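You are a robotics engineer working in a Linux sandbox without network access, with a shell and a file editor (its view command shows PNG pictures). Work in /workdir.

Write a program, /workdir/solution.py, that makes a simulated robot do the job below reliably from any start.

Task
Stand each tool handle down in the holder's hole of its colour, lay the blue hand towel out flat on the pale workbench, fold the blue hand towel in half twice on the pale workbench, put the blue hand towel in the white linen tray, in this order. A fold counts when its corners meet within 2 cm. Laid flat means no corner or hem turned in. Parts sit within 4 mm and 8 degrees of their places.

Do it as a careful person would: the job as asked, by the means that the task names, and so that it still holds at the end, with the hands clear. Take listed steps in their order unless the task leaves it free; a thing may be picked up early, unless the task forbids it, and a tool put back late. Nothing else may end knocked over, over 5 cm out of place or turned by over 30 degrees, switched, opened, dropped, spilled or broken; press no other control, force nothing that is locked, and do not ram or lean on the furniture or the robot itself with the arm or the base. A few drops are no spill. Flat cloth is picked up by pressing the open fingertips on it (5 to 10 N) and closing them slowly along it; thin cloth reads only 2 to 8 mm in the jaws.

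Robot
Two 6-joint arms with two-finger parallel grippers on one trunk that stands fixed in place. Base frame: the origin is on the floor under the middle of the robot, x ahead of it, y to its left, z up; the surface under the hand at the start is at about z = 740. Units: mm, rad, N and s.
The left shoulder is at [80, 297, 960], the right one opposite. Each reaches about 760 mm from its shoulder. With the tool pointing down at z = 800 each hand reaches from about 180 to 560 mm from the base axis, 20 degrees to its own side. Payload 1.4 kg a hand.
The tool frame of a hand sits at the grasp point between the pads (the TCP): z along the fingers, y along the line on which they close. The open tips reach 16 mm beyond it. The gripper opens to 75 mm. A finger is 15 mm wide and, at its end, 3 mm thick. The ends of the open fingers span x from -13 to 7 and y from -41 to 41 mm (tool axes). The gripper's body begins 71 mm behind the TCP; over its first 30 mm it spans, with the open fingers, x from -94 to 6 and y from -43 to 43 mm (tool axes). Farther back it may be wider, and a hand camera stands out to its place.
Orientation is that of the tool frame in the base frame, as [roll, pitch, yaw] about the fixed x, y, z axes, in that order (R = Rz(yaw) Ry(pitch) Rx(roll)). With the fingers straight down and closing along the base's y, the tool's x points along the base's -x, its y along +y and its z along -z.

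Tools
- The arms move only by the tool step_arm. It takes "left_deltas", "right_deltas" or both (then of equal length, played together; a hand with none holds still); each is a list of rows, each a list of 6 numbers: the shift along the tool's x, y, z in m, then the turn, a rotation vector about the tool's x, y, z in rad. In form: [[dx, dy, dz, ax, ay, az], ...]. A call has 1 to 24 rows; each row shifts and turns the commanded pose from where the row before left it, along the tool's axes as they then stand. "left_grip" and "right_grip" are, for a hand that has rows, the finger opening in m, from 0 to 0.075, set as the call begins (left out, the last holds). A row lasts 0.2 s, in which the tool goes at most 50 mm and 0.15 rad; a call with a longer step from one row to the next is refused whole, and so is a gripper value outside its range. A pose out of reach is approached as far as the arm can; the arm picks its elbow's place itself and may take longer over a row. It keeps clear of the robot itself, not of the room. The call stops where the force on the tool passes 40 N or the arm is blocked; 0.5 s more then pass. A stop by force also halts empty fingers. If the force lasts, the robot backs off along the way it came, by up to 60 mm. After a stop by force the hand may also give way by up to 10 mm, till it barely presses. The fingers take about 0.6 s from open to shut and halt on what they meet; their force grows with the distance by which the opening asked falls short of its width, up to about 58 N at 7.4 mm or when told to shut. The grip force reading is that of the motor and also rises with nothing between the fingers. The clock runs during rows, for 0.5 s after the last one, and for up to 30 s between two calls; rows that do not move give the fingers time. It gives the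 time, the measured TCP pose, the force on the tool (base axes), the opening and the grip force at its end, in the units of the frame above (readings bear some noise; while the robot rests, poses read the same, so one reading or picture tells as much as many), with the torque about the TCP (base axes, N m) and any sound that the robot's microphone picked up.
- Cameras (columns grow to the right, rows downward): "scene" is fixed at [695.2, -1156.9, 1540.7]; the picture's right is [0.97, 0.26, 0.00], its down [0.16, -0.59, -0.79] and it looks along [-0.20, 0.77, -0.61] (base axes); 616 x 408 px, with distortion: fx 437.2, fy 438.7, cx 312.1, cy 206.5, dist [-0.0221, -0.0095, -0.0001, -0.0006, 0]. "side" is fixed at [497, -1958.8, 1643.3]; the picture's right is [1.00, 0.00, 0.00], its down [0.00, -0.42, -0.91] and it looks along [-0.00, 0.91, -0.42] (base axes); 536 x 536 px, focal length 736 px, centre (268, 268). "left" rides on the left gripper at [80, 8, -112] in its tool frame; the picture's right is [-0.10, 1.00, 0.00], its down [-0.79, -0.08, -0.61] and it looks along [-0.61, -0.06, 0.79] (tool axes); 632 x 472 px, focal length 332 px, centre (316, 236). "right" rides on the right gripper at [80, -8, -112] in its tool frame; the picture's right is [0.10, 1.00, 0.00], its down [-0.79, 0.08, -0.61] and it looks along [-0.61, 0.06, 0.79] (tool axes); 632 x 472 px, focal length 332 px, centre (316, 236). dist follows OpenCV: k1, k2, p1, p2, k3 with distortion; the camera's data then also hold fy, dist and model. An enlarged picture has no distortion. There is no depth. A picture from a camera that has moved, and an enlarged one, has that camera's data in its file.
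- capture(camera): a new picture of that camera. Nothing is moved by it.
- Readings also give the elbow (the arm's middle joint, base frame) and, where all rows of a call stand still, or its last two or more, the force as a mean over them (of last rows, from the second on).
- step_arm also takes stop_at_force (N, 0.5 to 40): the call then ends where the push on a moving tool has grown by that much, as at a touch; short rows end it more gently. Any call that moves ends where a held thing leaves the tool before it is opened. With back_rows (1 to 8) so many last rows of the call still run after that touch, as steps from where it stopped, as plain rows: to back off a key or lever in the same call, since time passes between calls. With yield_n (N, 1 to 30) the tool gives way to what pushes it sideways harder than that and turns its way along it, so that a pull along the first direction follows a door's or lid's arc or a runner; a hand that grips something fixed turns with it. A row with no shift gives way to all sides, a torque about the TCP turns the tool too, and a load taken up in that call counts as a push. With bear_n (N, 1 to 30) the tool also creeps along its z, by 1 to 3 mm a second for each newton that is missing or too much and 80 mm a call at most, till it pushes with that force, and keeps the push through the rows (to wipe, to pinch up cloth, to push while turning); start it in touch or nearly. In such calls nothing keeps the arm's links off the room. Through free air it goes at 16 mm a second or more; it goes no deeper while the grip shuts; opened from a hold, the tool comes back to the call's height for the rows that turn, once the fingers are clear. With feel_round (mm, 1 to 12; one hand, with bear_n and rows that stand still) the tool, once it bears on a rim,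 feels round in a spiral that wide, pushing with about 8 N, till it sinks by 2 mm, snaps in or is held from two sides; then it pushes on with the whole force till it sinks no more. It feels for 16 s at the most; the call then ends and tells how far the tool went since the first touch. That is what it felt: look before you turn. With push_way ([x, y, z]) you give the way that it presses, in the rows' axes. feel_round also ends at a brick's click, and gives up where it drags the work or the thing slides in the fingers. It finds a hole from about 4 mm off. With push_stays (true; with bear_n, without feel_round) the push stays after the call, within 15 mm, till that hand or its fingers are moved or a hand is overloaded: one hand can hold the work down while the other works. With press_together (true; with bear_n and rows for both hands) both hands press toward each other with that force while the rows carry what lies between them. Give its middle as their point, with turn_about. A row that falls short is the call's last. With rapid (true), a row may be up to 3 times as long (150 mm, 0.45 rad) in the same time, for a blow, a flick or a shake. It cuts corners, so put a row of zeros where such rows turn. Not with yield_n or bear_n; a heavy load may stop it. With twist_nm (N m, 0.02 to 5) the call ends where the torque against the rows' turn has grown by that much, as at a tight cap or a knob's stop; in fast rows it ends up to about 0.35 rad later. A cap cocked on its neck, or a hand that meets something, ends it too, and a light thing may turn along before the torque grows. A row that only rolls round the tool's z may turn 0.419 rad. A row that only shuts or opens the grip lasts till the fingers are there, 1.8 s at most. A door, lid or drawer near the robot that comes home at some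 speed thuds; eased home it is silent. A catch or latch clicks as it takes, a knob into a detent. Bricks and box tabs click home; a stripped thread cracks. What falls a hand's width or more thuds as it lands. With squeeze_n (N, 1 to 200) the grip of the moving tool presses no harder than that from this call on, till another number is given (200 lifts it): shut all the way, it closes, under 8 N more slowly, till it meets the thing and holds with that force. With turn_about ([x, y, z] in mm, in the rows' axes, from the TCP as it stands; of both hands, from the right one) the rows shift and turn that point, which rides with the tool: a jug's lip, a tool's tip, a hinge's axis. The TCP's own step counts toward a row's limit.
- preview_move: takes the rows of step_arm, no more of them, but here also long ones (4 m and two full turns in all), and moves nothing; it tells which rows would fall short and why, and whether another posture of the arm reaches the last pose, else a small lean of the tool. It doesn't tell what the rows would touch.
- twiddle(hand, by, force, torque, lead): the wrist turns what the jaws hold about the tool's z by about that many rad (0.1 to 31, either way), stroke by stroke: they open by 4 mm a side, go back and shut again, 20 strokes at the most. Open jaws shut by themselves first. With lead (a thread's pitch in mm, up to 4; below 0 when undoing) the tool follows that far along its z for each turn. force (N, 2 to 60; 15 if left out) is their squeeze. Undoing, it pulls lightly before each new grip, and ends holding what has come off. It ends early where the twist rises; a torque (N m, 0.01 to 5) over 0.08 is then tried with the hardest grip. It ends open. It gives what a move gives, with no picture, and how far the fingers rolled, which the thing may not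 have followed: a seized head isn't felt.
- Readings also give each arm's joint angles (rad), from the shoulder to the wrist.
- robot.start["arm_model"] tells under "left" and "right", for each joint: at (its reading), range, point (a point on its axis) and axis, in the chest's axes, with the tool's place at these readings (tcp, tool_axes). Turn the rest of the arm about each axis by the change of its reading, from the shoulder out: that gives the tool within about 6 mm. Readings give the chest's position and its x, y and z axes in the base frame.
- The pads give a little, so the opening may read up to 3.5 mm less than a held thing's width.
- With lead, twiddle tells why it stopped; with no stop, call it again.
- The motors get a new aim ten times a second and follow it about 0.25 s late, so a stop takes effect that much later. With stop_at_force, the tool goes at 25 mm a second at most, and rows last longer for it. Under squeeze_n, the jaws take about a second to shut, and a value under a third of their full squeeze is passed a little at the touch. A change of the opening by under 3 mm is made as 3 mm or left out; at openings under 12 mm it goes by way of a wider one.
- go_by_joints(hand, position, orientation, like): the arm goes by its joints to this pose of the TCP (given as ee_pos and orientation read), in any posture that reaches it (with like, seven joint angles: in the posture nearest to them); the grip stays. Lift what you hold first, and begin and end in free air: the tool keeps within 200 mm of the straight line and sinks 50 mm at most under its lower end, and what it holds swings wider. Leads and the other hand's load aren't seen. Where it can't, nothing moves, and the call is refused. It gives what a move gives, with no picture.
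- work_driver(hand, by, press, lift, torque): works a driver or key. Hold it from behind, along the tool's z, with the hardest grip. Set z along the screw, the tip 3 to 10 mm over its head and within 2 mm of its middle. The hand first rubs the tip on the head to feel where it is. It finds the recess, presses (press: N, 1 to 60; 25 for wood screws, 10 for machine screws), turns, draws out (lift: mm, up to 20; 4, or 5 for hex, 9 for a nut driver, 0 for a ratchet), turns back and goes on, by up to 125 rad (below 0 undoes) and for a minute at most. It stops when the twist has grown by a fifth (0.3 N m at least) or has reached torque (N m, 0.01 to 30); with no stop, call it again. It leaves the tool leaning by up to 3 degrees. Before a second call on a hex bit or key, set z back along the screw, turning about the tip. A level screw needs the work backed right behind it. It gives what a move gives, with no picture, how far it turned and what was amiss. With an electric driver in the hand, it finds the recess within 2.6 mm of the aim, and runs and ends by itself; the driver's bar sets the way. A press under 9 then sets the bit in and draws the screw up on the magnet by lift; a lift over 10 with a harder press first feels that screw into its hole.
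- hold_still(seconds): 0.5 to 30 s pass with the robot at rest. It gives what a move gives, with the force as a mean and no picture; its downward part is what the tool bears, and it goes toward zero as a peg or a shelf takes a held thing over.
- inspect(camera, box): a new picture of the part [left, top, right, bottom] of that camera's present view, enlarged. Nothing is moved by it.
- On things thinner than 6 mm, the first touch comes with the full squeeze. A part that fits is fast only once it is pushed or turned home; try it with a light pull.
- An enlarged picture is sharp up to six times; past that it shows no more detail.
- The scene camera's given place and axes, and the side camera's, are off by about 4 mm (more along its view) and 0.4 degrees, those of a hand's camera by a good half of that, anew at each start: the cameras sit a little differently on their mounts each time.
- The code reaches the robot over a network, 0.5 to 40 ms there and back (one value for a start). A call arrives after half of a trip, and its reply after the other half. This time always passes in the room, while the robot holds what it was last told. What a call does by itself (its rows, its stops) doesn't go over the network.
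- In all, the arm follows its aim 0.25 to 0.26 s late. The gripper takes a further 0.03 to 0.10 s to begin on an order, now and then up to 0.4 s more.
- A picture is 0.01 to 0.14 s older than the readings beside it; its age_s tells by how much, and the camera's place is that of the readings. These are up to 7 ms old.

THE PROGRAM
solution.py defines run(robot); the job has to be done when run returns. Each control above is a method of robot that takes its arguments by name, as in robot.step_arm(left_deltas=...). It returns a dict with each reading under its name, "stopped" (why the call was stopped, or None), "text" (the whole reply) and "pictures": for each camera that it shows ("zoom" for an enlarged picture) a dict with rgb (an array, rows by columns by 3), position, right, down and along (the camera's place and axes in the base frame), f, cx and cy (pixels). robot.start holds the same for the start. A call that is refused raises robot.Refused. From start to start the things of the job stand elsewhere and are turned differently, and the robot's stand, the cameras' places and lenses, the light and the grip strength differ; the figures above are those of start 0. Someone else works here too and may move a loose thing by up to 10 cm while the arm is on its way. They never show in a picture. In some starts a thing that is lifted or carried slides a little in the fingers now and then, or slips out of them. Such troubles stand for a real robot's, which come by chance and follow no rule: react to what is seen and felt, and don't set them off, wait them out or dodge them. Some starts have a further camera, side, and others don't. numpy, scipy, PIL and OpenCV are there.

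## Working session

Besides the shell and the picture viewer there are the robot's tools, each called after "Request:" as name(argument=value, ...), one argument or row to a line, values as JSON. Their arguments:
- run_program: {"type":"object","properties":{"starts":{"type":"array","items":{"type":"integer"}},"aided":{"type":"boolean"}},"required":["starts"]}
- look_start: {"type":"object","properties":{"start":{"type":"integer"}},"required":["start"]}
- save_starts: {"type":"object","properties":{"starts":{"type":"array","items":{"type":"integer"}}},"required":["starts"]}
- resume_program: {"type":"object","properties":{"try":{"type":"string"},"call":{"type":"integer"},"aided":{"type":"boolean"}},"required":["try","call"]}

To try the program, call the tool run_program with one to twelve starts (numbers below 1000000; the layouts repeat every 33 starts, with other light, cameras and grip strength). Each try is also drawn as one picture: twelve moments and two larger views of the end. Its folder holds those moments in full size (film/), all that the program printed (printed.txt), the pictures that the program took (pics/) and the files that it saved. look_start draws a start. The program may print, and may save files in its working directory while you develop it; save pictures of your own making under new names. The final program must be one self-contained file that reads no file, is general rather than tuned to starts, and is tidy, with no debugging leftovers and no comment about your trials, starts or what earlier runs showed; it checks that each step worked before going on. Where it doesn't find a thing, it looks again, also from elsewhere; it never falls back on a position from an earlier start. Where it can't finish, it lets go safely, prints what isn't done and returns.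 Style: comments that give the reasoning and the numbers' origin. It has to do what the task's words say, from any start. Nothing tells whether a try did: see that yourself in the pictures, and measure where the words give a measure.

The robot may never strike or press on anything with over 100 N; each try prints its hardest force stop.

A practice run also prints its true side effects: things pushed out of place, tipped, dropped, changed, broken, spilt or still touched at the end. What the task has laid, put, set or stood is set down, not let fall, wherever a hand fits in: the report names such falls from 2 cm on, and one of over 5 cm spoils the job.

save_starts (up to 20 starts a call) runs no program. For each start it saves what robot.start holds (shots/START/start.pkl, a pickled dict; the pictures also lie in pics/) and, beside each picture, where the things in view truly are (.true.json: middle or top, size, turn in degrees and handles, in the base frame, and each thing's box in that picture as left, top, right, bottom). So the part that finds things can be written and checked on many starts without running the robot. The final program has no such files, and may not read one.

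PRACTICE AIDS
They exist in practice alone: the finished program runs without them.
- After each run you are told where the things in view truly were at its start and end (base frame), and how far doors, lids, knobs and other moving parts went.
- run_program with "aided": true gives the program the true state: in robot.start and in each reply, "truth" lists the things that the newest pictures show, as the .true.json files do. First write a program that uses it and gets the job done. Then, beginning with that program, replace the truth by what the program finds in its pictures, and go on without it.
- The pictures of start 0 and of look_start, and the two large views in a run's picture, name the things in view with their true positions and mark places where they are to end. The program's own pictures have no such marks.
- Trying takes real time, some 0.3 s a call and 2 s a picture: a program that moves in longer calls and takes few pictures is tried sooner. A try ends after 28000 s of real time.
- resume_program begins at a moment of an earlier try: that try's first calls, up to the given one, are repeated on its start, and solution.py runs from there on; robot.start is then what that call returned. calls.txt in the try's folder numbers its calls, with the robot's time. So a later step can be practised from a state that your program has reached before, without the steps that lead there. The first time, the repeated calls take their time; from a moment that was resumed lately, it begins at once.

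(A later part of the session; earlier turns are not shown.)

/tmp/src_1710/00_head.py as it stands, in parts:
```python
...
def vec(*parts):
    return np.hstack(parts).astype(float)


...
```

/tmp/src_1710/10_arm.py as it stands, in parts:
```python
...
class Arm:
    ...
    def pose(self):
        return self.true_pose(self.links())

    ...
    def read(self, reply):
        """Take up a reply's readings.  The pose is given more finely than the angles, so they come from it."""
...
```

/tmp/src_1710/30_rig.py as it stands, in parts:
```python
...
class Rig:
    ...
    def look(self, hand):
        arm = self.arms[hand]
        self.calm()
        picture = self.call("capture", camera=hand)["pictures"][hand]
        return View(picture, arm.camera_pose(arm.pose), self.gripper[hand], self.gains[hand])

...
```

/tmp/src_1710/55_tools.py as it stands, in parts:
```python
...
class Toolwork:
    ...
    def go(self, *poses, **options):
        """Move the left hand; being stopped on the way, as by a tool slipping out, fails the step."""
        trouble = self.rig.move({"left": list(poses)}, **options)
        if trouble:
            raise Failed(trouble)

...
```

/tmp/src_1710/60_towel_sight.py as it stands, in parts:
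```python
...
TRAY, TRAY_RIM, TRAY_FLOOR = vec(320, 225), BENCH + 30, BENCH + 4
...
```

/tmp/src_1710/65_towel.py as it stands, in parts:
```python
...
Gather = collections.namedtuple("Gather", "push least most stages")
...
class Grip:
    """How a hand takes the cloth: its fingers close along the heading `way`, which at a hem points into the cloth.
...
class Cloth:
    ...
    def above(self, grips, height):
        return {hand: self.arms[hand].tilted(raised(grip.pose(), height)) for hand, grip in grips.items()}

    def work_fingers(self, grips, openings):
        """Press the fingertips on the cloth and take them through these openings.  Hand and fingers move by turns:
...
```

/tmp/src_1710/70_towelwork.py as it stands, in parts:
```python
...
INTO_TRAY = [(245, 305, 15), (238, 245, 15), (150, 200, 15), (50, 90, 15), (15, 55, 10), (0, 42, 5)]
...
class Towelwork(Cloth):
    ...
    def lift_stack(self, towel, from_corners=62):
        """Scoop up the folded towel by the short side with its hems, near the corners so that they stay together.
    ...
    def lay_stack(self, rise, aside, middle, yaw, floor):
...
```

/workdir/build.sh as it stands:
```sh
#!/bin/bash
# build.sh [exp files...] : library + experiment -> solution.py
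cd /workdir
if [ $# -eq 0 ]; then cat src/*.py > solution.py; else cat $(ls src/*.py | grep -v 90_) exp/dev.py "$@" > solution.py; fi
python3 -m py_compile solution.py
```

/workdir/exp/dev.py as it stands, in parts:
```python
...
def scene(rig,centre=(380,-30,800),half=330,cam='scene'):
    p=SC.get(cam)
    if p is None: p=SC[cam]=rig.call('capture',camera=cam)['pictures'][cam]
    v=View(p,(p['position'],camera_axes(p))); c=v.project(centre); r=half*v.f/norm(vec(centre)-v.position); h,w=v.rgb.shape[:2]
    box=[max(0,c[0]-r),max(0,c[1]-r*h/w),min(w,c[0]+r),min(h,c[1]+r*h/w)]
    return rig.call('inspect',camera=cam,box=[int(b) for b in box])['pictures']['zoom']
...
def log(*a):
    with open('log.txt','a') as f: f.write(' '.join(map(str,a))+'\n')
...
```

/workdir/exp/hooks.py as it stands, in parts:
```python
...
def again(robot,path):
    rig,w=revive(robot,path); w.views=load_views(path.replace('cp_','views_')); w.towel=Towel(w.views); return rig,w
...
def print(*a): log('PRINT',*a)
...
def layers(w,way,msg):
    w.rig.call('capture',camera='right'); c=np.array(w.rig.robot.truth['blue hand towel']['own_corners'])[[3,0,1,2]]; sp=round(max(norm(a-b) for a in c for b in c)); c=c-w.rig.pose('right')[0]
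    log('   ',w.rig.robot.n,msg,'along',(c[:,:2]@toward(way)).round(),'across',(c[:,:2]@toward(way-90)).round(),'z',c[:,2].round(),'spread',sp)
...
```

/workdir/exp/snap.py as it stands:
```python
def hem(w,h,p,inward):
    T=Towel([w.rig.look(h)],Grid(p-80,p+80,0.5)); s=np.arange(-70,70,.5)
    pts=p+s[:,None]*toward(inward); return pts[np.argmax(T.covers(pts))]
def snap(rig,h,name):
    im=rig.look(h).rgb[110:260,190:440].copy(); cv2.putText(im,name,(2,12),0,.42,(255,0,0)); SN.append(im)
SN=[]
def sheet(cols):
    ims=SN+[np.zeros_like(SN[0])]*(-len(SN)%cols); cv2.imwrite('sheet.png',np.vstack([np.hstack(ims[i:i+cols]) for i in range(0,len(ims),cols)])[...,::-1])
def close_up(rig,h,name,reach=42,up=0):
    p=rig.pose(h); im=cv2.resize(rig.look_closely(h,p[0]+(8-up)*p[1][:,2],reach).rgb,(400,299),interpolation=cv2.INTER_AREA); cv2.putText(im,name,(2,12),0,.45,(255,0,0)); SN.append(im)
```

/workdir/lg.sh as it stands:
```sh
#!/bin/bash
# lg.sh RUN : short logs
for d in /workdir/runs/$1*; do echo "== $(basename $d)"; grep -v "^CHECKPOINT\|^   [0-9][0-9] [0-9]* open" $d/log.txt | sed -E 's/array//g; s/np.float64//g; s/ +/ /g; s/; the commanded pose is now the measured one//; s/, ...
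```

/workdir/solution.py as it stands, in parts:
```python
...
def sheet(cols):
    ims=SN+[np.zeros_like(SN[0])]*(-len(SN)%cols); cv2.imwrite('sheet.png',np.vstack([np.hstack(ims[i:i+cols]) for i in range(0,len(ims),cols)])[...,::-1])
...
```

```bash
cd /workdir; for f in t84 t83 t82 t81 t80 t74 t73 t72 t71 t70 t63 t62 t60 t58; do echo "## $f $(date -r exp/$f.py +%H:%M)"; head -c 1100 exp/$f.py | cut -c1-230 | head -12; echo; done; ls -ld --time-style=+%H:%M runs/1[012]* | awk '{print $6,$7}' | sed 's/runs.//' | tr '\n' ';'
```

```text
## t84 15:53
LIMIT=10
_s2=Cloth.survey
def s2(w):
    if NS[0]>=LIMIT: raise RuntimeError('enough')
    _s2(w)
Cloth.survey=s2
NOW=SECOND_FOLD.laying
HIGH=[(290,152,70),(280,131,70),(228,117,68),(160,102,64),(95,80,60),(35,50,57),(0,30,55)]
V={'now':(NOW,0,0),'high':(HIGH,0,0),
   'low':([(190,175,3),(182,152,3),(135,138,10),(82,100,35),(35,55,52),(0,30,55)],0,0),
   'quick':([(215,160,35),(140,135,40),(65,88,48),(15,48,54),(0,30,55)],0,1),
   'quickhigh':([(290,145,70),(205,122,66),(120,92,62),(45,58,58),(0,30,55)],0,1),

## t83 15:20
LIMIT=13
_s2=Cloth.survey
def s2(w):
    if NS[0]>=LIMIT: raise RuntimeError('enough')
    _s2(w)
Cloth.survey=s2
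SHORT=STACK
LONG=Gather(15,6.3,10.3,[(72,-4,3.3),(46,20,5),(30,35,7.5),(16,48,11),(0,63,11)])
BENCHED=[0]
_pg=Cloth.plan_grips
def pg(w,spots,**k):
    g=_pg(w,spots,**k)

## t82 14:52
def trial(w,gather,name,lean=4,fromcorner=60):
    rig=w.rig; towel=w.towel; arm=w.arms['right']
    far_left, near_left, near_right, far_right = towel.sides(0)
    along = (far_left + near_left - far_right - near_right) / 2
    length, way = norm(along), heading(along)
    grip=Grip(far_right + fromcorner * unit(near_right - far_right), way, gather, 270, lean); grips={'right':grip}
    w.hover(w.above(grips,60),grip.span); p=grip.place.copy()
    grip.place=Towel([w.near['right']],Grid(p-100,p+100,.5)).border(p,way); log('TRIAL',name,'border moved %.1f'%((grip.place-p)@toward(way)))
    c=np.array(rig.robot.truth['blue hand towel']['own_corners'])[[3,0,1,2],:2]@toward(way); log('   stagger bottom..top',c-c.min())
    w.go(w.above(grips,40),grips={'right':grip.span}); w.work_fingers(grips,[*range(grip.span,12,-6),0])
    close_up(rig,'right',name+' %.1f'%arm.opening,45); sheet(6)
    c=np.array(rig.robot.truth['blue hand towel']['own_corners'])[[3,0,1,2]]-arm.pose[0]; log('   held',arm.opening,'hems along',c[:,:2]@toward(way),'z',c[:,2])

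## t81 14:19
def main(robot):
    rig,w=again(robot,'122_start444/cp_05')
    w.fold(w.towel,SECOND_FOLD,vec(435,w.y-20)); stack(rig,'end')

## t80 14:05
_call4=Rig.call
ON=[False]
def call4(rig,name,**kw):
    r=_call4(rig,name,**kw)
    if ON[0] and name=='step_arm' and 'bear_n' in kw:
        ON[0]=False
        log('   st',rig.robot.n,[(rig.pose(h)[0]+16*rig.pose(h)[1][:,2]).round(1) for h in HANDS],[rig.arms[h].opening for h in HANDS],[rig.arms[h].force.round() for h in HANDS])
        for h in HANDS:
            p=rig.pose(h); v=View(rig.arms[h].picture,rig.arms[h].camera_pose(p)); c=v.project(p[0]+8*p[1][:,2]); 
            im=rig.call('inspect',camera=h,box=[int(c[0]-110),int(c[1]-70),int(c[0]+110),int(c[1]+95)])['pictures']['zoom']['rgb'][...,:3]
            IM[h].append(cv2.resize(im,(280,210),interpolation=cv2.INTER_AREA))
        ON[0]=True

## t74 13:21
def mism(rig,way,msg):
    rig.look('left'); c=np.array(rig.robot.truth['blue hand towel']['own_corners']); A=np.array([vec(toward(way),0),vec(toward(way+90),0),UP])
    log('   ',rig.robot.n,msg,'near-far (along,across,z) left',A@(c[3]-c[0]),'right',A@(c[2]-c[1]),'z',c[:,2],'pitch',[round(float(np.degrees(np.arcsin(rig.pose(h)[1][:2,2]@toward(way))))) for h in HANDS])
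def fold1(w,tables,way=56,sign=-1,insets=(14,14)):
    rig=w.rig; towel=w.towel; middle=vec(max(430, w.edge + 200), min(w.limit - 215, 20))
    far_left, near_left, near_right, far_right = towel.sides(towel.rectangle()[0].yaw)
    left, right = (far_left + near_left) / 2, (far_right + near_right) / 2
    half, across = (norm(far_left - near_left) + norm(far_right - near_right)) / 4, unit(left - right)
    left, right, lying = left - insets[0] * across, right + insets[1] * across, heading(across) - 90
    grips = w.plan_grips({"left": (left, lying), "right": (right, lying)}, PINCH, swerves=(0,))
    held = norm(grips["left"].pose()[0] - grips["right"].pose()[0]) + 3, [grip.lean for grip in grips.values()]
    w.hover({h

## t73 12:48
def fold2(w,span,force,insets=(18,23)):
    global PRESS,WIDE_PINCH
    PRESS=force; WIDE_PINCH=[(span,-span/2,0),(0,0,0)]
    log('fold2',span,force)
    w.fold(w.towel, WIDE_PINCH, insets, vec(435, w.y - 20), 0, 1, SECOND_FOLD); w.survey()
_call2=Rig.call; TR={}
def call2(rig,name,**kw):
    r=_call2(rig,name,**kw)
    if name=='step_arm' and 'bear_n' in kw and TR.get('on'):
        rig.look('right'); c=np.array(rig.robot.truth['blue hand towel']['own_corners'])[:,:2]@toward(TR['way'])
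        p=np.array([rig.pose(h)[0] for h in HANDS]); v=p[:,:2]@toward(TR['way'])
        if 'c0' not in TR: TR['c0'],TR['v0']=c,v

## t72 12:29
def stow3(w,towel,side,stages,force,aside=0,step=6):
    global PRESS
    rig=w.rig; arm=w.arms['right']
    fl,nl,nr,fr = towel.sides(0)
    ends={'hems':(fr+nr)/2,'fold1':(fl+nl)/2,'fold2':(nl+nr)/2}
    mid=(fl+nl+nr+fr)/4; along=2*(mid-ends[side]); length,way=norm(along),heading(along)
    grips = w.plan_grips({"right": (ends[side]+vec(aside,0), way)}, swerves={'hems':(180,),'fold1':(0,),'fold2':(0,)}[side], stages=stages)
    grip=grips['right']; log('grip',side,grip.place,round(way),grip.yaw,grip.lean,stages,force)
    w.hover({"right": raised(grip.pose(), 60)}, 75); span=stages[0][0]
    w.go({'right':raised(grip.pose(),40)},grips={'right':span})
    PRESS=force
    w.work_fingers(grips,[*range(span,12,-step),0])

## t71 12:25
def C(rig): rig.look('right'); return np.array(rig.robot.truth['blue hand towel']['own_corners'])
def probe(w,place,way,span,force,ops,rows=3,yaw=270,**kw):
    rig=w.rig; h='right'; g=Grip(place,way,yaw,0,[(span,-span/2,0),(0,0,0)]); P={h:g.pose()}
    w.go(lifted(P,30),grips={h:span}); w.press(P,force); c0=C(rig)
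    for o in ops: rig.still([h],rows,grips={h:o},bear_n=force,**kw)
    d=(C(rig)-c0)[:,:2]@toward(way); log('  probe',span,force,ops,kw,'opening',rig.arms[h].opening,'z',rig.pose(h)[0][2].round(1),'F',rig.arms[h].force,'follow (top..bottom)',d[[2,1,0,3]].round())
    close_up(rig,h,'%d %d'%(span,force),60); sheet(6)
    for o in (span/2,span): rig.still([h],3,grips={h:o},bear_n=force,squeeze_n=200)
    w.let_up(P,20); d=(C(rig)-c0)[:,:2]@toward(way); log('      after',d[[2,1,0,3]].round())
def main(robot):
    rig,w=again(robot,'112_start399/cp_06')
    fl,nl,nr,fr=w.towel.sides(0); way=heading(fl+nl-fr-nr); place=fr+35*unit(nr-fr)+52*toward(way)

## t70 12:09
def stow2(w,towel,span=72,inside=20,tail=(9,5,0),down=-20):
    rig=w.rig; arm=w.arms['right']
    far_left, near_left, near_right, far_right = towel.sides(0)
    along = (far_left + near_left - far_right - near_right) / 2
    length, way = norm(along), heading(along)
    apex=inside+span/2
    grips = w.plan_grips({"right": ((far_right+near_right)/2 + apex*toward(way), way)}, swerves=(180, 188, 172), stages=[(span,-span/2,0),(0,0,0)])
    grip=grips['right']; log('grip',grip.place,grip.yaw,grip.lean)
    w.hover({"right": raised(grip.pose(), 60)}, 75)
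    w.go({'right':raised(grip.pose(),40)},grips={'right':span})
    w.work_fingers(grips,[*range(span,12,-6),*tail])
    close_up(rig,'right','held %.1f'%arm.opening,70); truth(rig,'taken',look=False); log('held',arm.opening)

## t63 11:42
FINE=pinch((43,37,31,25,19,13,0))
STEEP=[(215,175,25),(205,150,28),(160,136,35),(95,100,45),(35,55,55),(0,30,55)]
def main(robot):
    rig,w=again(robot,'094_start337/cp_06')
    fold4(w,w.towel,FINE,(17,22),vec(435,w.y-20),0,False,leans=(12,10),path=STEEP,opening=30)

## t62 11:35
def pinch(ops): return [(-o/2,o,0) for o in ops]
def probe(w,h,place,lying,ops,lean=8,force=8,rows=3,watch=(),back=True):
    rig=w.rig; g=Grip(place,lying,-90*SIDE[h],lean,pinch(ops)); P={h:g.pose()}
    def C(): return np.array(rig.robot.truth['blue hand towel']['own_corners'])[:,:2]@toward(lying)
    w.go(lifted(P,40),grips={h:ops[0]}); w.press(P,force); rig.look(h); c0=C(); out=[]
    A=np.array([toward(lying),toward(lying+90)]); log('  probe',h,ops,'lean',lean,'F',force,'off(v,u)',A@(rig.pose(h)[0]-P[h][0])[:2])
    for o in ops[1:]:
        point,R=P[h]; shift=0*vec((point-rig.pose(h)[0])[:2],0)
        rig.call('step_arm',bear_n=force,**{h+'_grip':o/1000,h+'_deltas':[list(vec(R.T@shift/1000,0,0,0)/rows)]*rows})
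        if o in watch or o==0:
            close_up(rig,h,str(o)); d=C()-c0; log('      ',o,rig.arms[h].opening,'top',d[[3,2]].round(),'bottom',d[[0,1]].round(),'hand',A@(rig.pose(h)[0]-P[h][0])[:2],(rig.pose(h)[0]-P[h][0])[2].round(1),rig.arms[h].force[2],rig.
    sheet(6)

## t60 11:26
def holds2(w,hand,grip,place,z,way,pitch):
    arm=w.arms[hand]; radial=heading(place-arm.points[0][:2])
    yaw=radial+np.clip(wrap(way+grip.yaw-radial),-110,110)
    return arm.tilted((vec(place,BENCH+z),pitched(way,pitch)@facing(yaw,grip.lean)))
def zfold(w,towel,C,way,short=7,swerve=-14):
    rig=w.rig
    _,nl,nr,_=towel.sides(0)
    corners={h:min(towel.corners,key=lambda c:norm(c.point-p)) for h,p in zip(HANDS,(nl,nr))}
    grips={h:Grip(*w.spot(h,corners[h]),-90*SIDE[h]+s,8) for h,s in zip(HANDS,(0,swerve))}
    log('corners',nl,nr,'allowed',w.allowed({h:g.pose() for h,g in grips.items()}))
    held=norm(nl-nr)-2*INSET+4; hem=C-118*toward(way)
    def pair(c,z,way,pitch=0): return {h:holds2(w,h,grips[h],c+SIDE[h]*held/2*toward(way+90),z,way,pitch) for h in HANDS}

## t58 11:42
def pinch(ops): return [(-o/2,o,0) for o in ops]
NARROW=pinch((37,25,14,0))
def uv(rig,msg,way,look=True):
    if look: rig.look('right')
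    t=rig.robot.truth['blue hand towel']; c=np.array(t['own_corners'])
    A=np.array([vec(toward(way),0),vec(toward(way-90),0),UP]); d=lambda i,j: ((c[i]-c[j])@A.T).round().astype(int).tolist()
    log('  ',rig.robot.n,msg,'uvz',(c@A.T).round().astype(int).tolist(),'3-0',d(3,0),'2-1',d(2,1),'top',t['top_z'],'spread',round(max(norm(a-b) for a in c for b in c)))
def fold4(w,towel,stages,insets,middle,way,forward,shifts=(0,0),leans=(8,8),extra=3,path=None,opening=50):
    rig=w.rig; leans=dict(zip(HANDS,leans))
    far_left, near_left, near_right, far_right = towel.sides(towel.rectangle()[0].yaw)
    left, right = (far_left + near_left) / 2, (far_right + near_right) / 2
    half, across = (norm(far_left - near_left) + norm(far_right - near_right)) / 4, unit(left - right)

10:55 100_start337;11:04 101_start337;11:07 102_start337;11:16 103_start330;11:22 104_start330;11:25 105_start330;11:29 106_start330;11:32 107_start337;11:34 108_start337;11:37 109_start337;11:41 110_start337;11:46 111_start337;12:01 112_start399;12:04 112_start404;12:03 112_start405;11:53 112_start407;12:23 113_start399;12:28 114_start399;12:32 115_start399;12:35 116_start399;12:47 117_start404;12:53 118_start404;13:16 119_start408;13:18 119_start411;13:10 119_start420;13:28 120_start405;13:35 121_start405;13:59 122_start440;14:02 122_start444;13:56 122_start453;14:18 123_start444;14:24 124_start444;14:44 125_start462;14:42 125_start467;14:42 125_start470;14:46 125_start479;15:11 126_start444;15:48 127_start496;15:42 127_start497;15:41 127_start499;15:41 127_start502;15:43 127_start515;16:47 128_start504;16:54 128_start505;16:20 128_start508;17:00 128_start531;16:26 128_start534;17:50 129_start600;17:57 129_start601;17:57 129_start603;18:00 129_start610;18:02 129_start618;
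```

```bash
cd /workdir; for r in 113 114 115 116 121 126; do ./lg.sh $r 200 | grep -v " ! \| preview \|^ *tray\|fingers" | tail -n 22; done; sed -n 13,30p exp/t83.py | cut -c1-200; sed -n 13,30p exp/t82.py | cut -c1-220; grep -n "^STACK" runs/127_start496/solution.py runs/128_start531/solution.py runs/125_start462/solution.py
```

```text
== 113_start399
 195 tray [[512, -141], [517, -141], [514, -151], [511, -146]] open 0.27 top 768.0 pairs 5 11 spread 11
grip [ 443.5 -104.3] 270.0 8
 221 taken [[516, -136], [514, -112], [512, -110, 752], [514, -140]] open 0.23 top 790.0 pairs 4 8 spread 31
held 3.6
 224 hanging [[377, -43, 761], [513, -4, 920], [514, -11, 935], [373, -38, 767]] open 0.09 top 969.0 pairs 9 17 spread 224
 231 laid [[476, -375], [408, -443], [377, -452], [462, -364]] open 0.24 top 794.0 pairs 18 32 spread 125
 246 opened [[422, -390], [342, -434], [282, -457], [406, -380]] open 0.28 top 786.0 pairs 19 64 spread 155
 251 tray [[419, -388], [332, -429], [281, -443], [404, -378]] open 0.27 top 788.0 pairs 18 53 spread 149
== 114_start399
 probe 60 22 range(54, 20, -6) {} opening 24.0 z 757.2 F [-2.8 -2.8 22.5] follow (top..bottom) [21. 12. 10. 11.]
 after [15. 6. 3. 4.]
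 probe 60 14 [24] {'squeeze_n': 7} opening 25.2 z 758.7 F [-5.3 -3.2 15.4] follow (top..bottom) [11. 8. 5. 6.]
 after [ 5. 13. 9. 11.]
 probe 60 3 range(54, 20, -6) {} opening 23.7 z 760.6 F [-1. -0.4 5.8] follow (top..bottom) [17. 6. 8. 9.]
 after [10. 0. 2. 4.]
== 115_start399
grip fold1 [447.2 80.3] -91 90.0 18 [(52, -6, 4), (34, 9, 6), (16, 18, 9), (0, 26, 9)] 15
 208 taken [[514, -126], [518, -126], [518, -130], [512, -132]] open 0.22 top 787.0 pairs 6 4 spread 9
held 3.9
 211 hanging [[539, -18, 828], [526, -23, 826], [533, -21, 829], [508, -21, 802]] open 0.06 top 1060.0 pairs 41 8 spread 41
 218 laid [[517, -419], [485, -434, 758], [486, -437], [535, -354]] open 0.24 top 820.0 pairs 67 12 spread 96
 225 tray [[518, -417], [486, -433, 757], [486, -437], [533, -354]] open 0.29 top 772.0 pairs 65 12 spread 95
== 116_start399
grip hems [ 454.4 -160.3] 89 270.0 8 [(52, -6, 4), (34, 9, 6), (16, 18, 9), (0, 26, 9)] 15
 206 taken [[507, -145, 753], [510, -147, 755], [507, -148], [506, -146]] open 0.25 top 770.0 pairs 6 9 spread 9
held 10.2
 209 hanging [[507, -40, 1033], [508, -40, 1035], [504, -43, 1040], [507, -40, 1029]] open 0.08 top 1054.0 pairs 4 7 spread 12
 216 laid [[315, -446, 755], [314, -445, 756], [317, -448, 768], [316, -445, 750]] open 0.24 top 788.0 pairs 5 13 spread 18
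 223 tray [[303, -452], [299, -453], [297, -451], [303, -450]] open 0.26 top 770.0 pairs 2 3 spread 6
== 121_start405
 take [(([477., 62.]), -1, -90.0, 8), (([ 471., -202.]), -1, 90.0, 8)]
 held [2.1, 2.7]
 143 taken [[698, 79], [693, -215], [253, -207], [268, 89]] open 0.93 top 765.0 pairs 430 440 spread 529
 147 old hang near-far (along,across,z) left [-10.5 1.3 5. ] right [-10.5 -5.9 3. ] z [769. 765. 768. 774.] pitch [-10, 5]
 150 old touch near-far (along,across,z) left [-8.6 -3.4 0. ] right [-10.8 -3.7 0. ] z [741. 741. 741. 741.] pitch [-10, 5]
 153 old LAID near-far (along,across,z) left [-7.2 -3.6 0. ] right [-8.6 -3.4 0. ] z [741. 741. 741. 741.] pitch [-10, 14]
 157 p30 hang near-far (along,across,z) left [-1.9 1.1 7. ] right [-7.8 -2.8 6. ] z [755. 768. 774. 762.] pitch [-29, -6]
 160 p30 touch near-far (along,across,z) left [-10.5 -2.3 0. ] right [-12.7 -2.6 0. ] z [741. 741. 741. 741.] pitch [-29, -3]
 163 p30 LAID near-far (along,across,z) left [-5.5 -2.5 0. ] right [-8.6 -3.4 0. ] z [741. 741. 741. 741.] pitch [-12, 14]
 167 p50 hang near-far (along,across,z) left [-2.5 1.9 10. ] right [-10.8 -0.1 7. ] z [757. 778. 785. 767.] pitch [-47, -17]
 170 p50 touch near-far (along,across,z) left [-8.9 -1.2 0. ] right [-12.7 -2.6 0. ] z [741. 741. 741. 741.] pitch [-49, -11]
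 173 p50 LAID near-far (along,across,z) left [-7.2 -3.6 0. ] right [-8.8 -4.8 0. ] z [741. 741. 741. 741.] pitch [-12, 14]
 177 p70 hang near-far (along,across,z) left [-3.4 8.6 14. ] right [-8.6 3.8 8. ] z [762. 780. 788. 776.] pitch [-64, -24]
 180 p70 touch near-far (along,across,z) left [-3.6 3.6 0. ] right [-8.6 3.8 0. ] z [741. 741. 741. 741.] pitch [-68, -17]
 183 p70 LAID near-far (along,across,z) left [-1.1 1.7 2. ] right [-8.9 2.4 0. ] z [741. 741. 741. 743.] pitch [-13, 14]
 187 p-15 hang near-far (along,across,z) left [-5.8 -0.3 3. ] right [-13. -4. 2.] z [758. 780. 782. 761.] pitch [5, 22]
 190 p-15 touch near-far (along,across,z) left [-11.1 -5.1 0. ] right [-9.7 -5.3 0. ] z [741. 741. 741. 741.] pitch [15, 20]
 193 p-15 LAID near-far (along,across,z) left [-9.4 -3.9 0. ] right [-10.2 -4.5 0. ] z [741. 741. 741. 741.] pitch [-8, 14]
 take [(([ 388., -172.]), -31, 90.0, 4)]
 held [3.2]
 203 taken [[272, -122], [498, -249], [494, -257], [275, -133]] open 0.45 top 764.0 pairs 11 9 spread 260
 206 hang [-3 4 0] [21 7 1] [29 10 -2] pitch [21, 22] elbow [0.73, 1.07] F [7, 7]
 210 laid [-1 4 -1] [2 7 2] [2 5 3] pitch [49, 53] elbow [2.38, 2.72] F [2, 3]
 222 [[520, -202], [521, -195], [521, -197], [518, -198]] open 0.26 top 762.0 pairs 5 2 spread 7
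TRIAL old border moved -0.5
 stagger bottom..top [4. 0. 7. 5.]
 held 8.0 hems along [-21.2 -16.1 0.9 -8.1] z [-11.2 4.8 13.8 6.8]
 251 hang [[504, 48, 1008], [502, 63, 1033], [508, 57, 1026], [503, 52, 1002]] spread 33 top 1039.0
 265 [[521, -191], [520, -191], [522, -197], [522, -178]] open 0.24 top 767.0 pairs 13 7 spread 19
TRIAL first finger does all border moved -3.0
 stagger bottom..top [19. 6. 6. 0.]
 held 8.1 hems along [-10.1 -7.1 -4.1 -8.1] z [-19.9 -7.9 -2.9 -2.9]
 294 hang [[516, 66, 1021], [497, 67, 1037], [513, 61, 1030], [514, 66, 1010]] spread 32 top 1044.0
 308 [[516, -181], [508, -180, 752], [515, -189], [518, -166]] open 0.24 top 767.0 pairs 15 16 spread 23
TRIAL four segments border moved 0.5
 stagger bottom..top [23. 8. 9. 0.]
 held 7.2 hems along [ -3.1 -5.2 -10.1 -15.1] z [-19.5 -14.5 -9.5 -15.5]
 342 hang [[513, 77, 1032], [506, 71, 1033], [510, 68, 1026], [511, 81, 1025]] spread 14 top 1054.0
 356 [[525, -177], [519, -179], [520, -187], [528, -158]] open 0.24 top 767.0 pairs 19 11 spread 30
PRINT EXC RuntimeError('spoilt') [('main', 1982), ('trial', 1976)]
    if g and g.get('right') and g['right'].gather.push==15: g['right'].lean=8
    return g
Cloth.plan_grips=pg
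def layers(w,way,msg):
    w.rig.look('right'); c=np.array(w.rig.robot.truth['blue hand towel']['own_corners'])[[3,0,1,2]]; sp=round(max(norm(a-b) for a in c for b in c)); c=c-w.rig.pose('right')[0]
    log('   ',w.rig.robot.n,msg,'along',(c[:,:2]@toward(way)).round(),'across',(c[:,:2]@toward(way-90)).round(),'z',c[:,2].round(),'spread',sp)
def stow(w,towel,failures):
    gather=[SHORT,LONG][(start_no()+BENCHED[0])%2]; way=heading(towel.sides(0)[0]-towel.sides(0)[3])
    log('STOW','short' if gather is SHORT else 'long','tray' if BENCHED[0] else 'bench',failures)
    if BENCHED[0]: w.look_in_tray()
    layers(w,way,'before')
    rise,aside=w.lift_stack(towel,gather,44+6*failures); layers(w,way,'held')
    target=(w.tray.middle,w.tray.yaw,TRAY_FLOOR) if BENCHED[0] else (vec(435,w.y-20),90,BENCH); n=[0]
    def carry(*a,**k):
        Cloth.carry(w,*a,**k); n[0]+=1; layers(w,target[1],['hang','laid'][n[0]-1])
        if n[0]==1: SN.append(cv2.resize(scene(w.rig,w.rig.pose('right')[0]-(0,0,110),260)['rgb'][...,:3],(400,299)))
    w.carry=carry
    try: w.lay_stack(rise,aside,*target)
    def at(short,z,pitch): return {'right':arm.tilted((vec(p+(short+20)*toward(way),BENCH+z),pitched(way,pitch)@facing(way-90)))}
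    w.carry(at(0.2*length,0.5*length,0),at(0.5*length,length+75,0),at(*INTO_TRAY[0]),speed=120); rig.call('hold_still',seconds=1.5)
    c=stack(rig,'hang')
    w.carry(*[at(*s) for s in INTO_TRAY[1:]],speed=110); w.release(['right'],40)
    w.survey(); c=np.array(rig.robot.truth['blue hand towel']['own_corners'])
    if max(norm(a-b) for a in c for b in c)>30: raise RuntimeError('spoilt')
def main(robot):
    rig,w=again(robot,'122_start444/cp_05')
    w.fold(w.towel,SECOND_FOLD,vec(435,w.y-20)); w.survey()
    trial(w,STACK,'old')
    trial(w,Gather(15,5,[(52,-6,4),(34,12,6),(16,30,10),(0,44,10)]),'first finger does all')
    trial(w,Gather(15,5,[(67,-7,3.5),(34,20,6),(16,34,10),(0,44,10)]),'four segments')
    trial(w,Gather(12,5,[(43,-5,5),(25,10,8),(0,28,10)]),'short')
runs/127_start496/solution.py:1233:STACK = Gather(15, 6.3, 10.3, [(46, -5, 5), (30, 9, 7.5), (16, 21, 11), (0, 36, 11)])
runs/128_start531/solution.py:1233:STACK = Gather(15, 6.3, 10.3, [(43, -5, 5.3), (30, 7, 7.5), (16, 19, 11), (0, 34, 11)])
runs/125_start462/solution.py:1232:STACK = Gather(15, 5.5, [(52, -6, 4), (34, 9, 6), (16, 18, 9), (0, 26, 9)])
```

```bash
cd /workdir; python3 - <<'E'
import cv2,numpy as np
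ims=[]
for r in ['129_start600','129_start601','129_start618','129_start610']:
    im=cv2.imread(f'runs/{r}/sheet.png')
    row=[im[0:299,2000:2400]]
    row.append(im[299:598,400:800] if im.shape[0]>299 else np.zeros((299,400,3),np.uint8))
    row.append(im[299:598,800:1200] if im.shape[0]>299 else np.zeros((299,400,3),np.uint8))
    row.append(im[299:598,1200:1600] if im.shape[0]>299 else np.zeros((299,400,3),np.uint8))
    ims.append(np.hstack(row))
cv2.imwrite('/tmp/m.png',np.vstack(ims))
E
```

```text
(no output)
```

View /tmp/m.png

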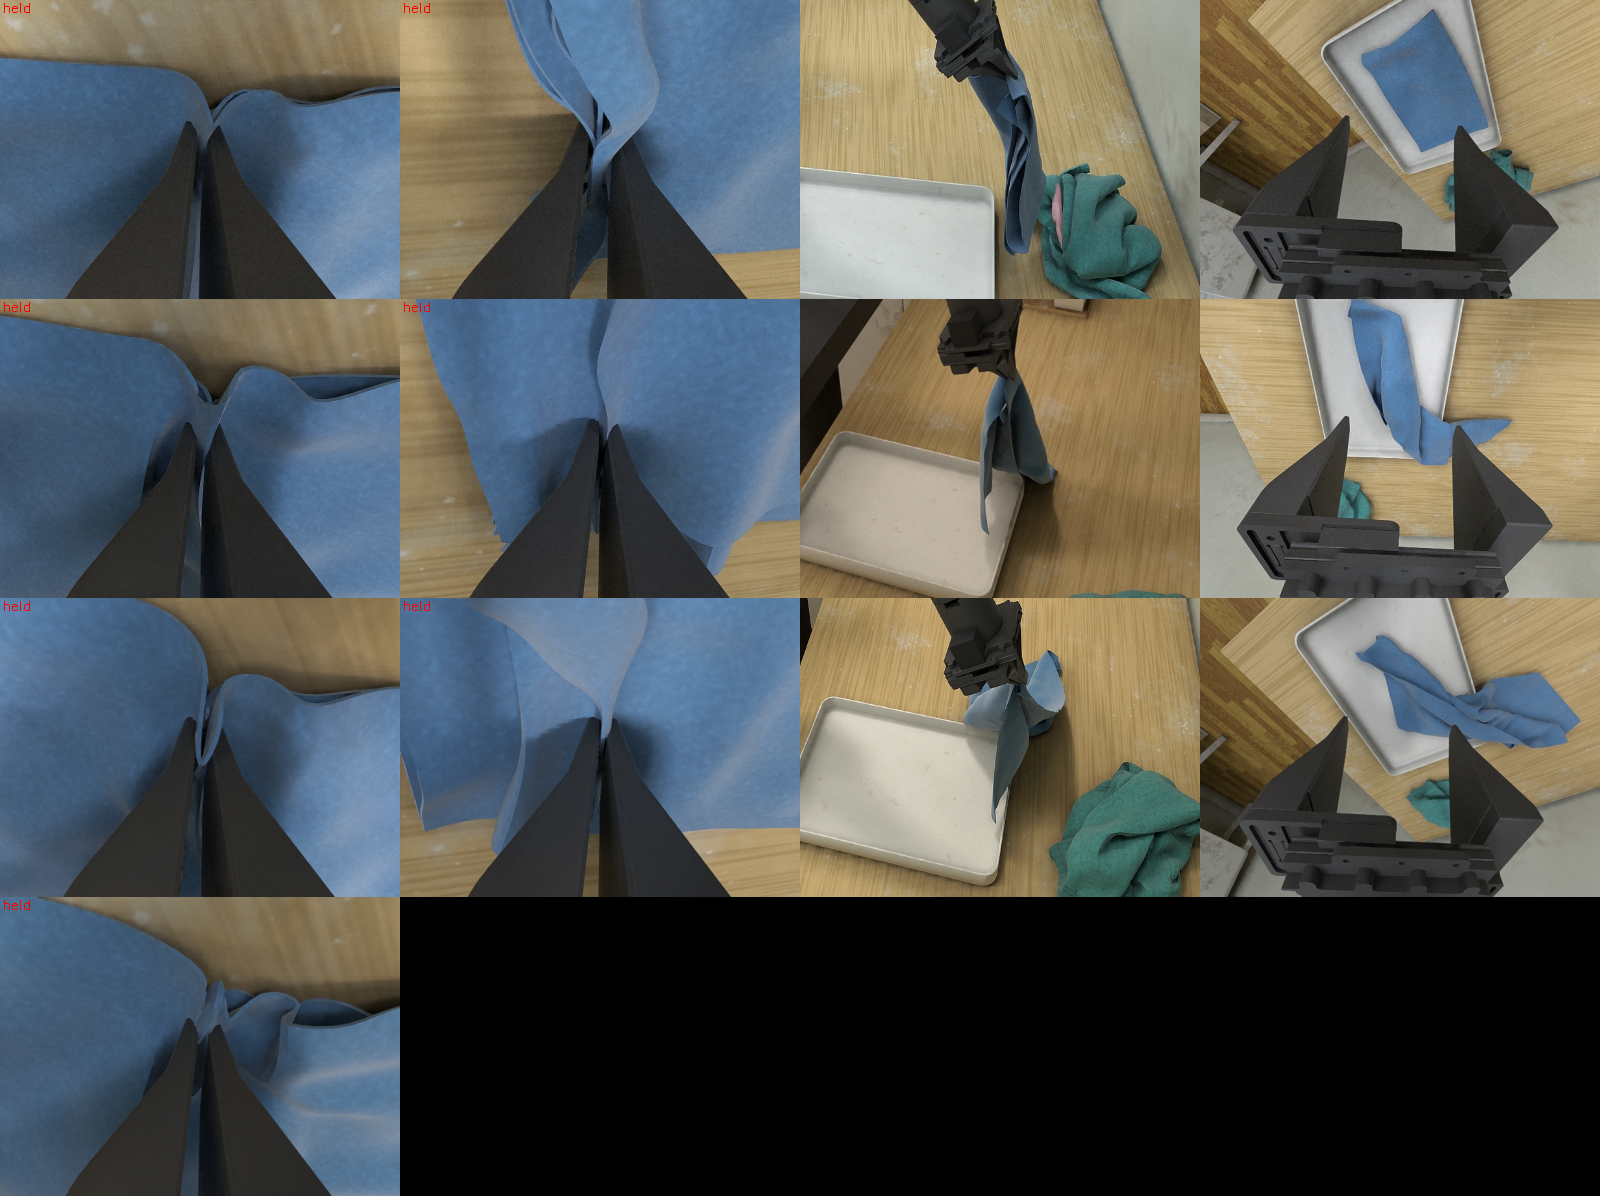

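```bash
cd /workdir; python3 - <<'E'
import glob,re
for d in sorted(glob.glob('runs/12[2-9]_*')):
    L=open(d+'/log.txt').read().replace('array','').replace('np.float64','').split('\n')
    for i,l in enumerate(L):
        m=re.match(r'\s*take \[\(\(\[([^\]]*)\]\), (-?\d+), 90.0, (-?\d+)\)\]$',l)
        if m:
            out=[]
            for k in L[i+1:i+22]:
                k=re.sub(' +',' ',k).strip()
                if k.startswith('fingers'): out.append(' '.join(x.split('@')[1] for x in k.split()[1:-1])+' >'+k.split()[-1].split('@')[0])
                elif k.startswith('held'): out.append(k)
                elif k.startswith('hang x'): out.append(k[k.index('z'):])
                elif ' spread ' in k and 'taken' not in k: out.append('SPREAD '+k.split()[-1]); break
            print(d[5:],'way',m[2],'lean',m[3],'|',' | '.join(out)); break
E
for r in 117 118; do ./lg.sh $r 170 | grep -v " ! \| preview \|^ *tray\|fingers" | grep "fold2\|held\|spread" | cut -c1-140| tail -n 8; done
```

```text
124_start444 way -31 lean 13 | 22 24 24 24 2 16 24 >2.9 | held [2.9] | 4 8 8 9 10 9 >1.6 | held [1.6] | SPREAD 760.0
125_start462 way -30 lean 18 | 17 23 23 24 24 25 24 >4.3 | held [4.3] | 5 7 9 10 9 11 >2.0 | held [2.0] | SPREAD 17
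125_start467 way -29 lean 18 | 18 23 23 24 24 24 24 >5.0 | held [5.0] | 7 9 8 9 10 11 >2.2 | held [2.2] | SPREAD 8
125_start470 way -32 lean 13 | 21 24 2 16 21 24 25 >3.2 | held [3.2] | 5 8 9 10 10 11 >4.0 | held [4.0] | SPREAD 11
125_start479 way -31 lean 18 | 16 22 25 24 26 26 25 >3.2 | held [3.2] | 8 8 9 1 5 9 >0.0 | 5 8 10 10 9 9 >0.0 | 5 9 9 8 10 10 >0.0 | held [0.0] | SPREAD 265
126_start444 way -31 lean 4 | 22 23 23 23 22 >3.3 | held [3.2] | SPREAD 7
127_start496 way -30 lean 18 | 23 22 22 24 23 >4.2 | held [3.9] | SPREAD 9
127_start497 way -31 lean 8 | 22 23 24 25 14 >3.2 | held [3.2] | SPREAD 15
127_start499 way -29 lean 18 | 21 23 23 16 21 >3.2 | held [3.1] | SPREAD 22
127_start502 way -28 lean 8 | 22 23 23 23 23 >5.3 | held [3.1] | SPREAD 25
127_start515 way -34 lean 13 | 23 23 2 15 22 >3.8 | held [3.7] | SPREAD 33
128_start504 way -32 lean 18 | 22 23 23 23 24 >3.5 | held [3.4] | SPREAD 222
128_start505 way -32 lean 4 | 21 10 12 13 13 >2.2
128_start531 way -30 lean 24 | 22 23 23 24 24 >3.8 | 23 23 24 24 24 >4.0 | held [3.8] | SPREAD 241
128_start534 way -30 lean 18 | 22 22 24 23 24 >4.3 | held [4.3] | SPREAD 218
129_start600 way -31 lean 8 | 23 24 14 21 22 >3.5 | held [3.5] | z [19 13 15 19] | SPREAD 19
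129_start601 way -30 lean 8 | 22 0 11 2 11 >4.0 | held [3.6] | z [16 15 17 42] | SPREAD 30
129_start603 way -29 lean 18 | 22 23 24 23 23 >4.1 | held [4.0] | z [20 21 23 22] | SPREAD 9
129_start610 way -30 lean 8 | 22 23 23 23 24 >4.5 | 23 23 24 24 24 >2.5 | 23 23 24 24 10 >3.1 | held [3.1] | z [13 1 1 51] | SPREAD 158
129_start618 way -33 lean 8 | 23 23 23 23 23 >4.6 | 22 23 23 24 24 >4.0 | held [3.7] | z [22 21 34 57] | SPREAD 41
fold2 60 10
 held [2.8, 3.7]
 190 taken [[275, -94], [476, -213], [472, -222], [274, -107]] open 0.41 top 795.0 pairs 13 10 spread 235
 205 [[529, -180], [500, -191], [498, -201], [513, -194]] open 0.27 top 775.0 pairs 22 11 spread 37
fold2 43 22
 held [1.9, 3.1]
 197 taken [[274, -102], [488, -222], [483, -229], [271, -107]] open 0.43 top 796.0 pairs 6 9 spread 246
 212 [[513, -203], [513, -200], [510, -209], [506, -208]] open 0.27 top 767.0 pairs 9 10 spread 11
```

```bash
cd /workdir; python3 - <<'E'
import glob,re
for d in sorted(glob.glob('runs/127_*')+glob.glob('runs/125_*')):
    L=open(d+'/log.txt').read().replace('array','').replace('np.float64','').split('\n')
    on=False; print('==',d)
    for l in L:
        k=re.sub(' +',' ',l).strip()
        if k.startswith('STOW') or '270.0' in k: on=True
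        if on and not k.startswith(('!','fingers','CHECK','tray','preview')) and ' taken ' not in k and 'rect' not in k and (d[5:8]=='127' and '[[' not in k and not k.startswith('take') or d[5:8]=='125' or ' tray ' in k): print('  ',k[:125].replace('. ',' ').replace('.]',']'))
E
```

```text
== runs/125_start462
   take [(([ 457., -220]), 87, 270.0, 4)]
   held [5.7]
   273 tray [[335, -446, 747], [330, -446, 745], [330, -441, 745], [341, -432, 745]] open 0.26 top 775.0 pairs 15 5 spread 18
   PRINT left over []
   
== runs/125_start467
   take [(([ 457., -164]), 88, 270.0, 4)]
   held [12.4]
   236 tray [[304, -461, 745], [303, -461, 747], [294, -461, 745], [398, -399, 745]] open 0.24 top 777.0 pairs 113 9 spread 121
   PRINT left over []
   
== runs/125_start470
   take [(([ 460., -200]), 89, 270.0, 4)]
   held [11.6]
   243 tray [[273, -597, 745], [277, -594, 753], [265, -595, 745], [398, -584, 745]] open 0.24 top 778.0 pairs 126 14 spread 133
   PRINT left over []
   
== runs/125_start479
== runs/127_start496
   STOW short bench 0
   228 before along [0 3 4 3] across [31 38 39 37] z [-259 -259 -257 -256] spread 9
   held [10.4]
   PRINT the towel: the fingers keep missing the cloth, or a layer of it
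   STOW short bench 1
   263 before along [ 3 4 31 41] across [25 33 45 41] z [-256 -260 -259 -254] spread 42
   held [7.6]
   285 held along [-10 -10 -4 -2] across [34 44 54 51] z [-7 12 -6 -0] spread 21
   288 hang along [ -2 -14 -2 1] across [38 45 57 51] z [-3 14 2 9] spread 22
   294 laid along [-2 -3 -3 8] across [33 45 52 47] z [-11 6 -11 -6] spread 21
   STOW long tray 0
   312 tray [[502, -147, 746], [512, -124, 743], [508, -126, 748], [491, -148, 747]] open 0.28 top 758.0 pairs 11 7 spread 32
   313 before along [319 322 346 343] across [-33 -22 -16 -19] z [-254 -255 -258 -253] spread 32
   held [4.5]
   PRINT the towel: the fingers keep missing the cloth, or a layer of it
   STOW long tray 1
   361 tray [[506, -147, 746], [520, -124, 741], [524, -109, 744], [493, -142, 748]] open 0.26 top 765.0 pairs 14 16 spread 45
   362 before along [329 325 349 364] across [-12 2 14 17] z [-253 -255 -260 -257] spread 45
   held [5.6]
   PRINT the towel: the fingers keep missing the cloth, or a layer of it
   STOW long tray 2
   411 tray [[507, -127, 741], [526, -114, 761], [530, -90, 751], [488, -103, 741]] open 0.26 top 766.0 pairs 31 26 spread 45
   412 before along [371 347 360 384] across [ 3 22 41 45] z [-259 -259 -239 -249] spread 45
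   held [6.7]
   447 held along [ -3 -6 -15 -6] across [25 34 51 56] z [-16 -15 32 18] spread 56
   451 hang along [ 9 7 -18 -2] across [19 28 48 52] z [-15 -14 27 16] spread 58
   456 laid along [-0 -3 -8 1] across [17 27 53 54] z [-20 -20 24 7] spread 57
   463 tray [[243, -554, 745], [250, -577, 761], [275, -579, 755], [273, -535, 745]] open 0.26 top 774.0 pairs 36 26 spread 50
   PRINT left over ['fold the towel twice']
   
== runs/127_start497
   STOW long bench 0
   240 before along [3 5 6 4] across [35 50 50 46] z [-255 -258 -256 -252] spread 15
   held [6.7]
   273 held along [-8 -3 -5 -6] across [35 49 54 49] z [-14 -18 -9 -8] spread 20
   276 hang along [ 1 8 1 -1] across [36 53 56 50] z [-21 -13 -2 -3] spread 28
   282 laid along [-7 2 -0 -1] across [27 44 51 46] z [-26 -28 -16 -14] spread 27
   STOW short tray 0
   301 tray [[504, -177, 741], [506, -192, 745], [499, -197, 743], [487, -193, 741]] open 0.24 top 770.0 pairs 23 9 spread 23
   302 before along [200 216 201 196] across [ 1 18 20 13] z [-260 -260 -256 -258] spread 23
   held [8.4]
   326 held along [-8 -3 -7 -5] across [34 50 56 48] z [-19 -17 -7 -14] spread 25
   330 hang along [11 14 7 10] across [ 4 33 40 30] z [-31 -20 -12 -16] spread 41
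   335 laid along [-1 8 4 5] across [ 1 31 38 28] z [-31 -25 -16 -20] spread 40
   342 tray [[297, -491, 745], [297, -493, 747], [296, -484, 746], [297, -473, 745]] open 0.24 top 776.0 pairs 18 9 spread 20
   PRINT left over ['fold the towel twice']
   
== runs/127_start499
   STOW long bench 0
   229 before along [-16 -10 -6 -12] across [17 33 36 32] z [-259 -259 -259 -257] spread 22
   held [8.3]
   261 held along [-1 -3 -7 -8] across [28 41 47 45] z [-19 -19 -11 -13] spread 22
   264 hang along [ 9 10 -1 -0] across [29 45 49 49] z [-21 -10 -3 -6] spread 29
   270 laid along [-7 0 -5 -6] across [18 35 44 43] z [-28 -29 -17 -20] spread 28
   STOW short tray 0
   288 tray [[497, -139, 741], [502, -136, 743], [500, -139, 742], [480, -126, 741]] open 0.23 top 774.0 pairs 21 4 spread 24
   289 before along [328 315 319 316] across [-14 3 8 6] z [-261 -261 -259 -260] spread 24
   held [7.5]
   312 held along [ -6 -3 -8 -10] across [28 48 53 52] z [-19 -17 -7 -15] spread 28
   316 hang along [9 8 3 5] across [14 39 44 43] z [-26 -17 -9 -17] spread 35
   321 laid along [ 0 3 -0 -2] across [10 36 42 39] z [-31 -25 -16 -24] spread 36
   328 tray [[285, -565, 745], [277, -567, 748], [274, -564, 745], [278, -535, 745]] open 0.24 top 776.0 pairs 31 5 spread 32
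   PRINT left over ['fold the towel twice']
   
== runs/127_start502
   STOW short bench 0
   226 before along [21 6 6 5] across [17 36 37 36] z [-261 -261 -260 -259] spread 25
   held [6.5]
   250 held along [-0 -8 -6 -5] across [ 5 29 30 33] z [-20 -9 -5 11] spread 42
   253 hang along [ -4 -3 -2 -14] across [ 4 31 33 25] z [-29 1 4 18] spread 52
   259 laid along [-11 -1 -0 -1] across [-4 28 30 29] z [-33 -14 -11 9] spread 54
   STOW long tray 0
   276 tray [[488, -92, 749], [490, -90, 753], [486, -100, 758], [464, -73, 741]] open 0.25 top 766.0 pairs 32 12 spread 39
   277 before along [234 220 223 212] across [-69 -41 -39 -41] z [-261 -253 -249 -244] spread 39
   held [7.8]
   308 held along [-3 -6 -4 -7] across [20 44 44 47] z [-15 13 20 13] spread 42
   312 hang along [ 3 -3 -3 -6] across [14 45 45 45] z [-19 3 11 5] spread 44
   317 laid along [-2 -3 0 -5] across [12 43 44 43] z [-20 3 10 5] spread 44
   323 tray [[228, -412, 745], [225, -412, 747], [271, -417, 762], [247, -391, 745]] open 0.22 top 786.0 pairs 28 49 spread 49
   PRINT left over []
   
== runs/127_start515
   STOW long bench 0
   258 before along [18 3 5 3] across [14 38 40 43] z [-258 -258 -255 -250] spread 33
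   held [8.5]
   289 held along [-1 -2 -4 -5] across [15 49 50 50] z [-19 -9 1 1] spread 41
   292 hang along [ 5 -0 -4 -5] across [27 50 49 48] z [-23 -5 4 4] spread 36
   298 laid along [-5 -3 -1 -2] across [20 47 49 48] z [-28 -17 -6 -5] spread 37
   STOW short tray 0
   317 tray [[507, -201, 741], [505, -202, 741], [504, -202, 744], [472, -177, 741]] open 0.24 top 777.0 pairs 42 3 spread 42
   318 before along [286 267 265 265] across [-48 -10 -12 -13] z [-260 -260 -260 -257] spread 42
   held [8.2]
   341 held along [-0 -5 -5 -6] across [16 54 53 50] z [-20 -16 -12 -16] spread 39
   345 hang along [14 10 6 8] across [ 5 38 38 33] z [-30 -24 -21 -23] spread 35
   350 laid along [ 3 3 -2 -1] across [ 5 36 36 32] z [-34 -28 -22 -24] spread 34
   357 tray [[302, -524, 745], [301, -524, 746], [302, -519, 745], [332, -493, 745]] open 0.24 top 778.0 pairs 43 5 spread 44
   PRINT left over ['fold the towel twice']
   
```

```bash
cd /workdir; grep -n "CHECKPOINT\|STOW" runs/127_start496/log.txt | head -12; cat > exp/t85lib.py <<'E'
def shot(w,name,centre,half=110):
    im=cv2.resize(scene(w.rig,centre,half)['rgb'][...,:3],(400,299)); cv2.putText(im,name,(2,12),0,.45,(255,0,0)); SN.append(im); sheet(4)
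def trial(w,gather,corners=68,lean=8,into=INTO_TRAY,let=None):
    global STACK,INTO_TRAY
    STACK=gather; INTO_TRAY=into; rig=w.rig
    def pg(spots,**k):
        return {'right':Grip(*spots['right'],270,lean)}
    w.plan_grips=pg
    def take1(grips,**k):
        g=grips['right']; w.go(w.above(grips,40),grips={'right':g.span}); w.work_fingers(grips,[*range(g.span,11,-6),0])
        close_up(rig,'right','held %.1f'%w.arms['right'].opening,50); log('held',w.arms['right'].opening)
    w.take=take1
    rise,aside=w.lift_stack(w.towel,corners)
    if let: w.release=let
    w.lay_stack(rise,aside,w.tray.middle,w.tray.yaw,TRAY_FLOOR)
    layers(w,w.tray.yaw,'after'); p=rig.pose('right'); im=cv2.resize(rig.look('right').rgb,(400,299)); SN.append(im)
    shot(w,'end',vec(w.tray.middle,750),150)
FOUR=Gather(15,6.3,10.3,[(66,-6,3.6),(46,14,5),(30,29,7.5),(16,42,11),(0,57,11)])
E
cat > exp/t85.py <<'E'
def main(robot):
    rig,w=again(robot,'127_start496/cp_06')
    trial(w,FOUR)
E
./build.sh exp/snap.py exp/hooks.py exp/t85lib.py exp/t85.py
```

```text
2:CHECKPOINT cal call 24 clock 21.4
6:CHECKPOINT 01 call 34 clock 48.1
9:CHECKPOINT 02 call 54 clock 74.5
16:CHECKPOINT 03 call 99 clock 132.9
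19:CHECKPOINT 04 call 121 clock 154.4
28:CHECKPOINT 05 call 166 clock 219.6
43:CHECKPOINT 06 call 227 clock 303.3
44:STOW short bench 0
53:CHECKPOINT 07 call 262 clock 341.6
54:STOW short bench 1
66:CHECKPOINT 08 call 307 clock 402.3
67:STOW long tray 0
```

```bash
cd /workdir; cat > exp/t85.py <<'E'
def main(robot):
    log('begin',time.strftime('%H:%M:%S'),os.getcwd())
    if abs(robot.start['clock']-303.3)>3: return
    rig,w=again(robot,'127_start496/cp_06')
    trial(w,FOUR)
E
./build.sh exp/snap.py exp/hooks.py exp/t85lib.py exp/t85.py
```

```text
(no output)
```

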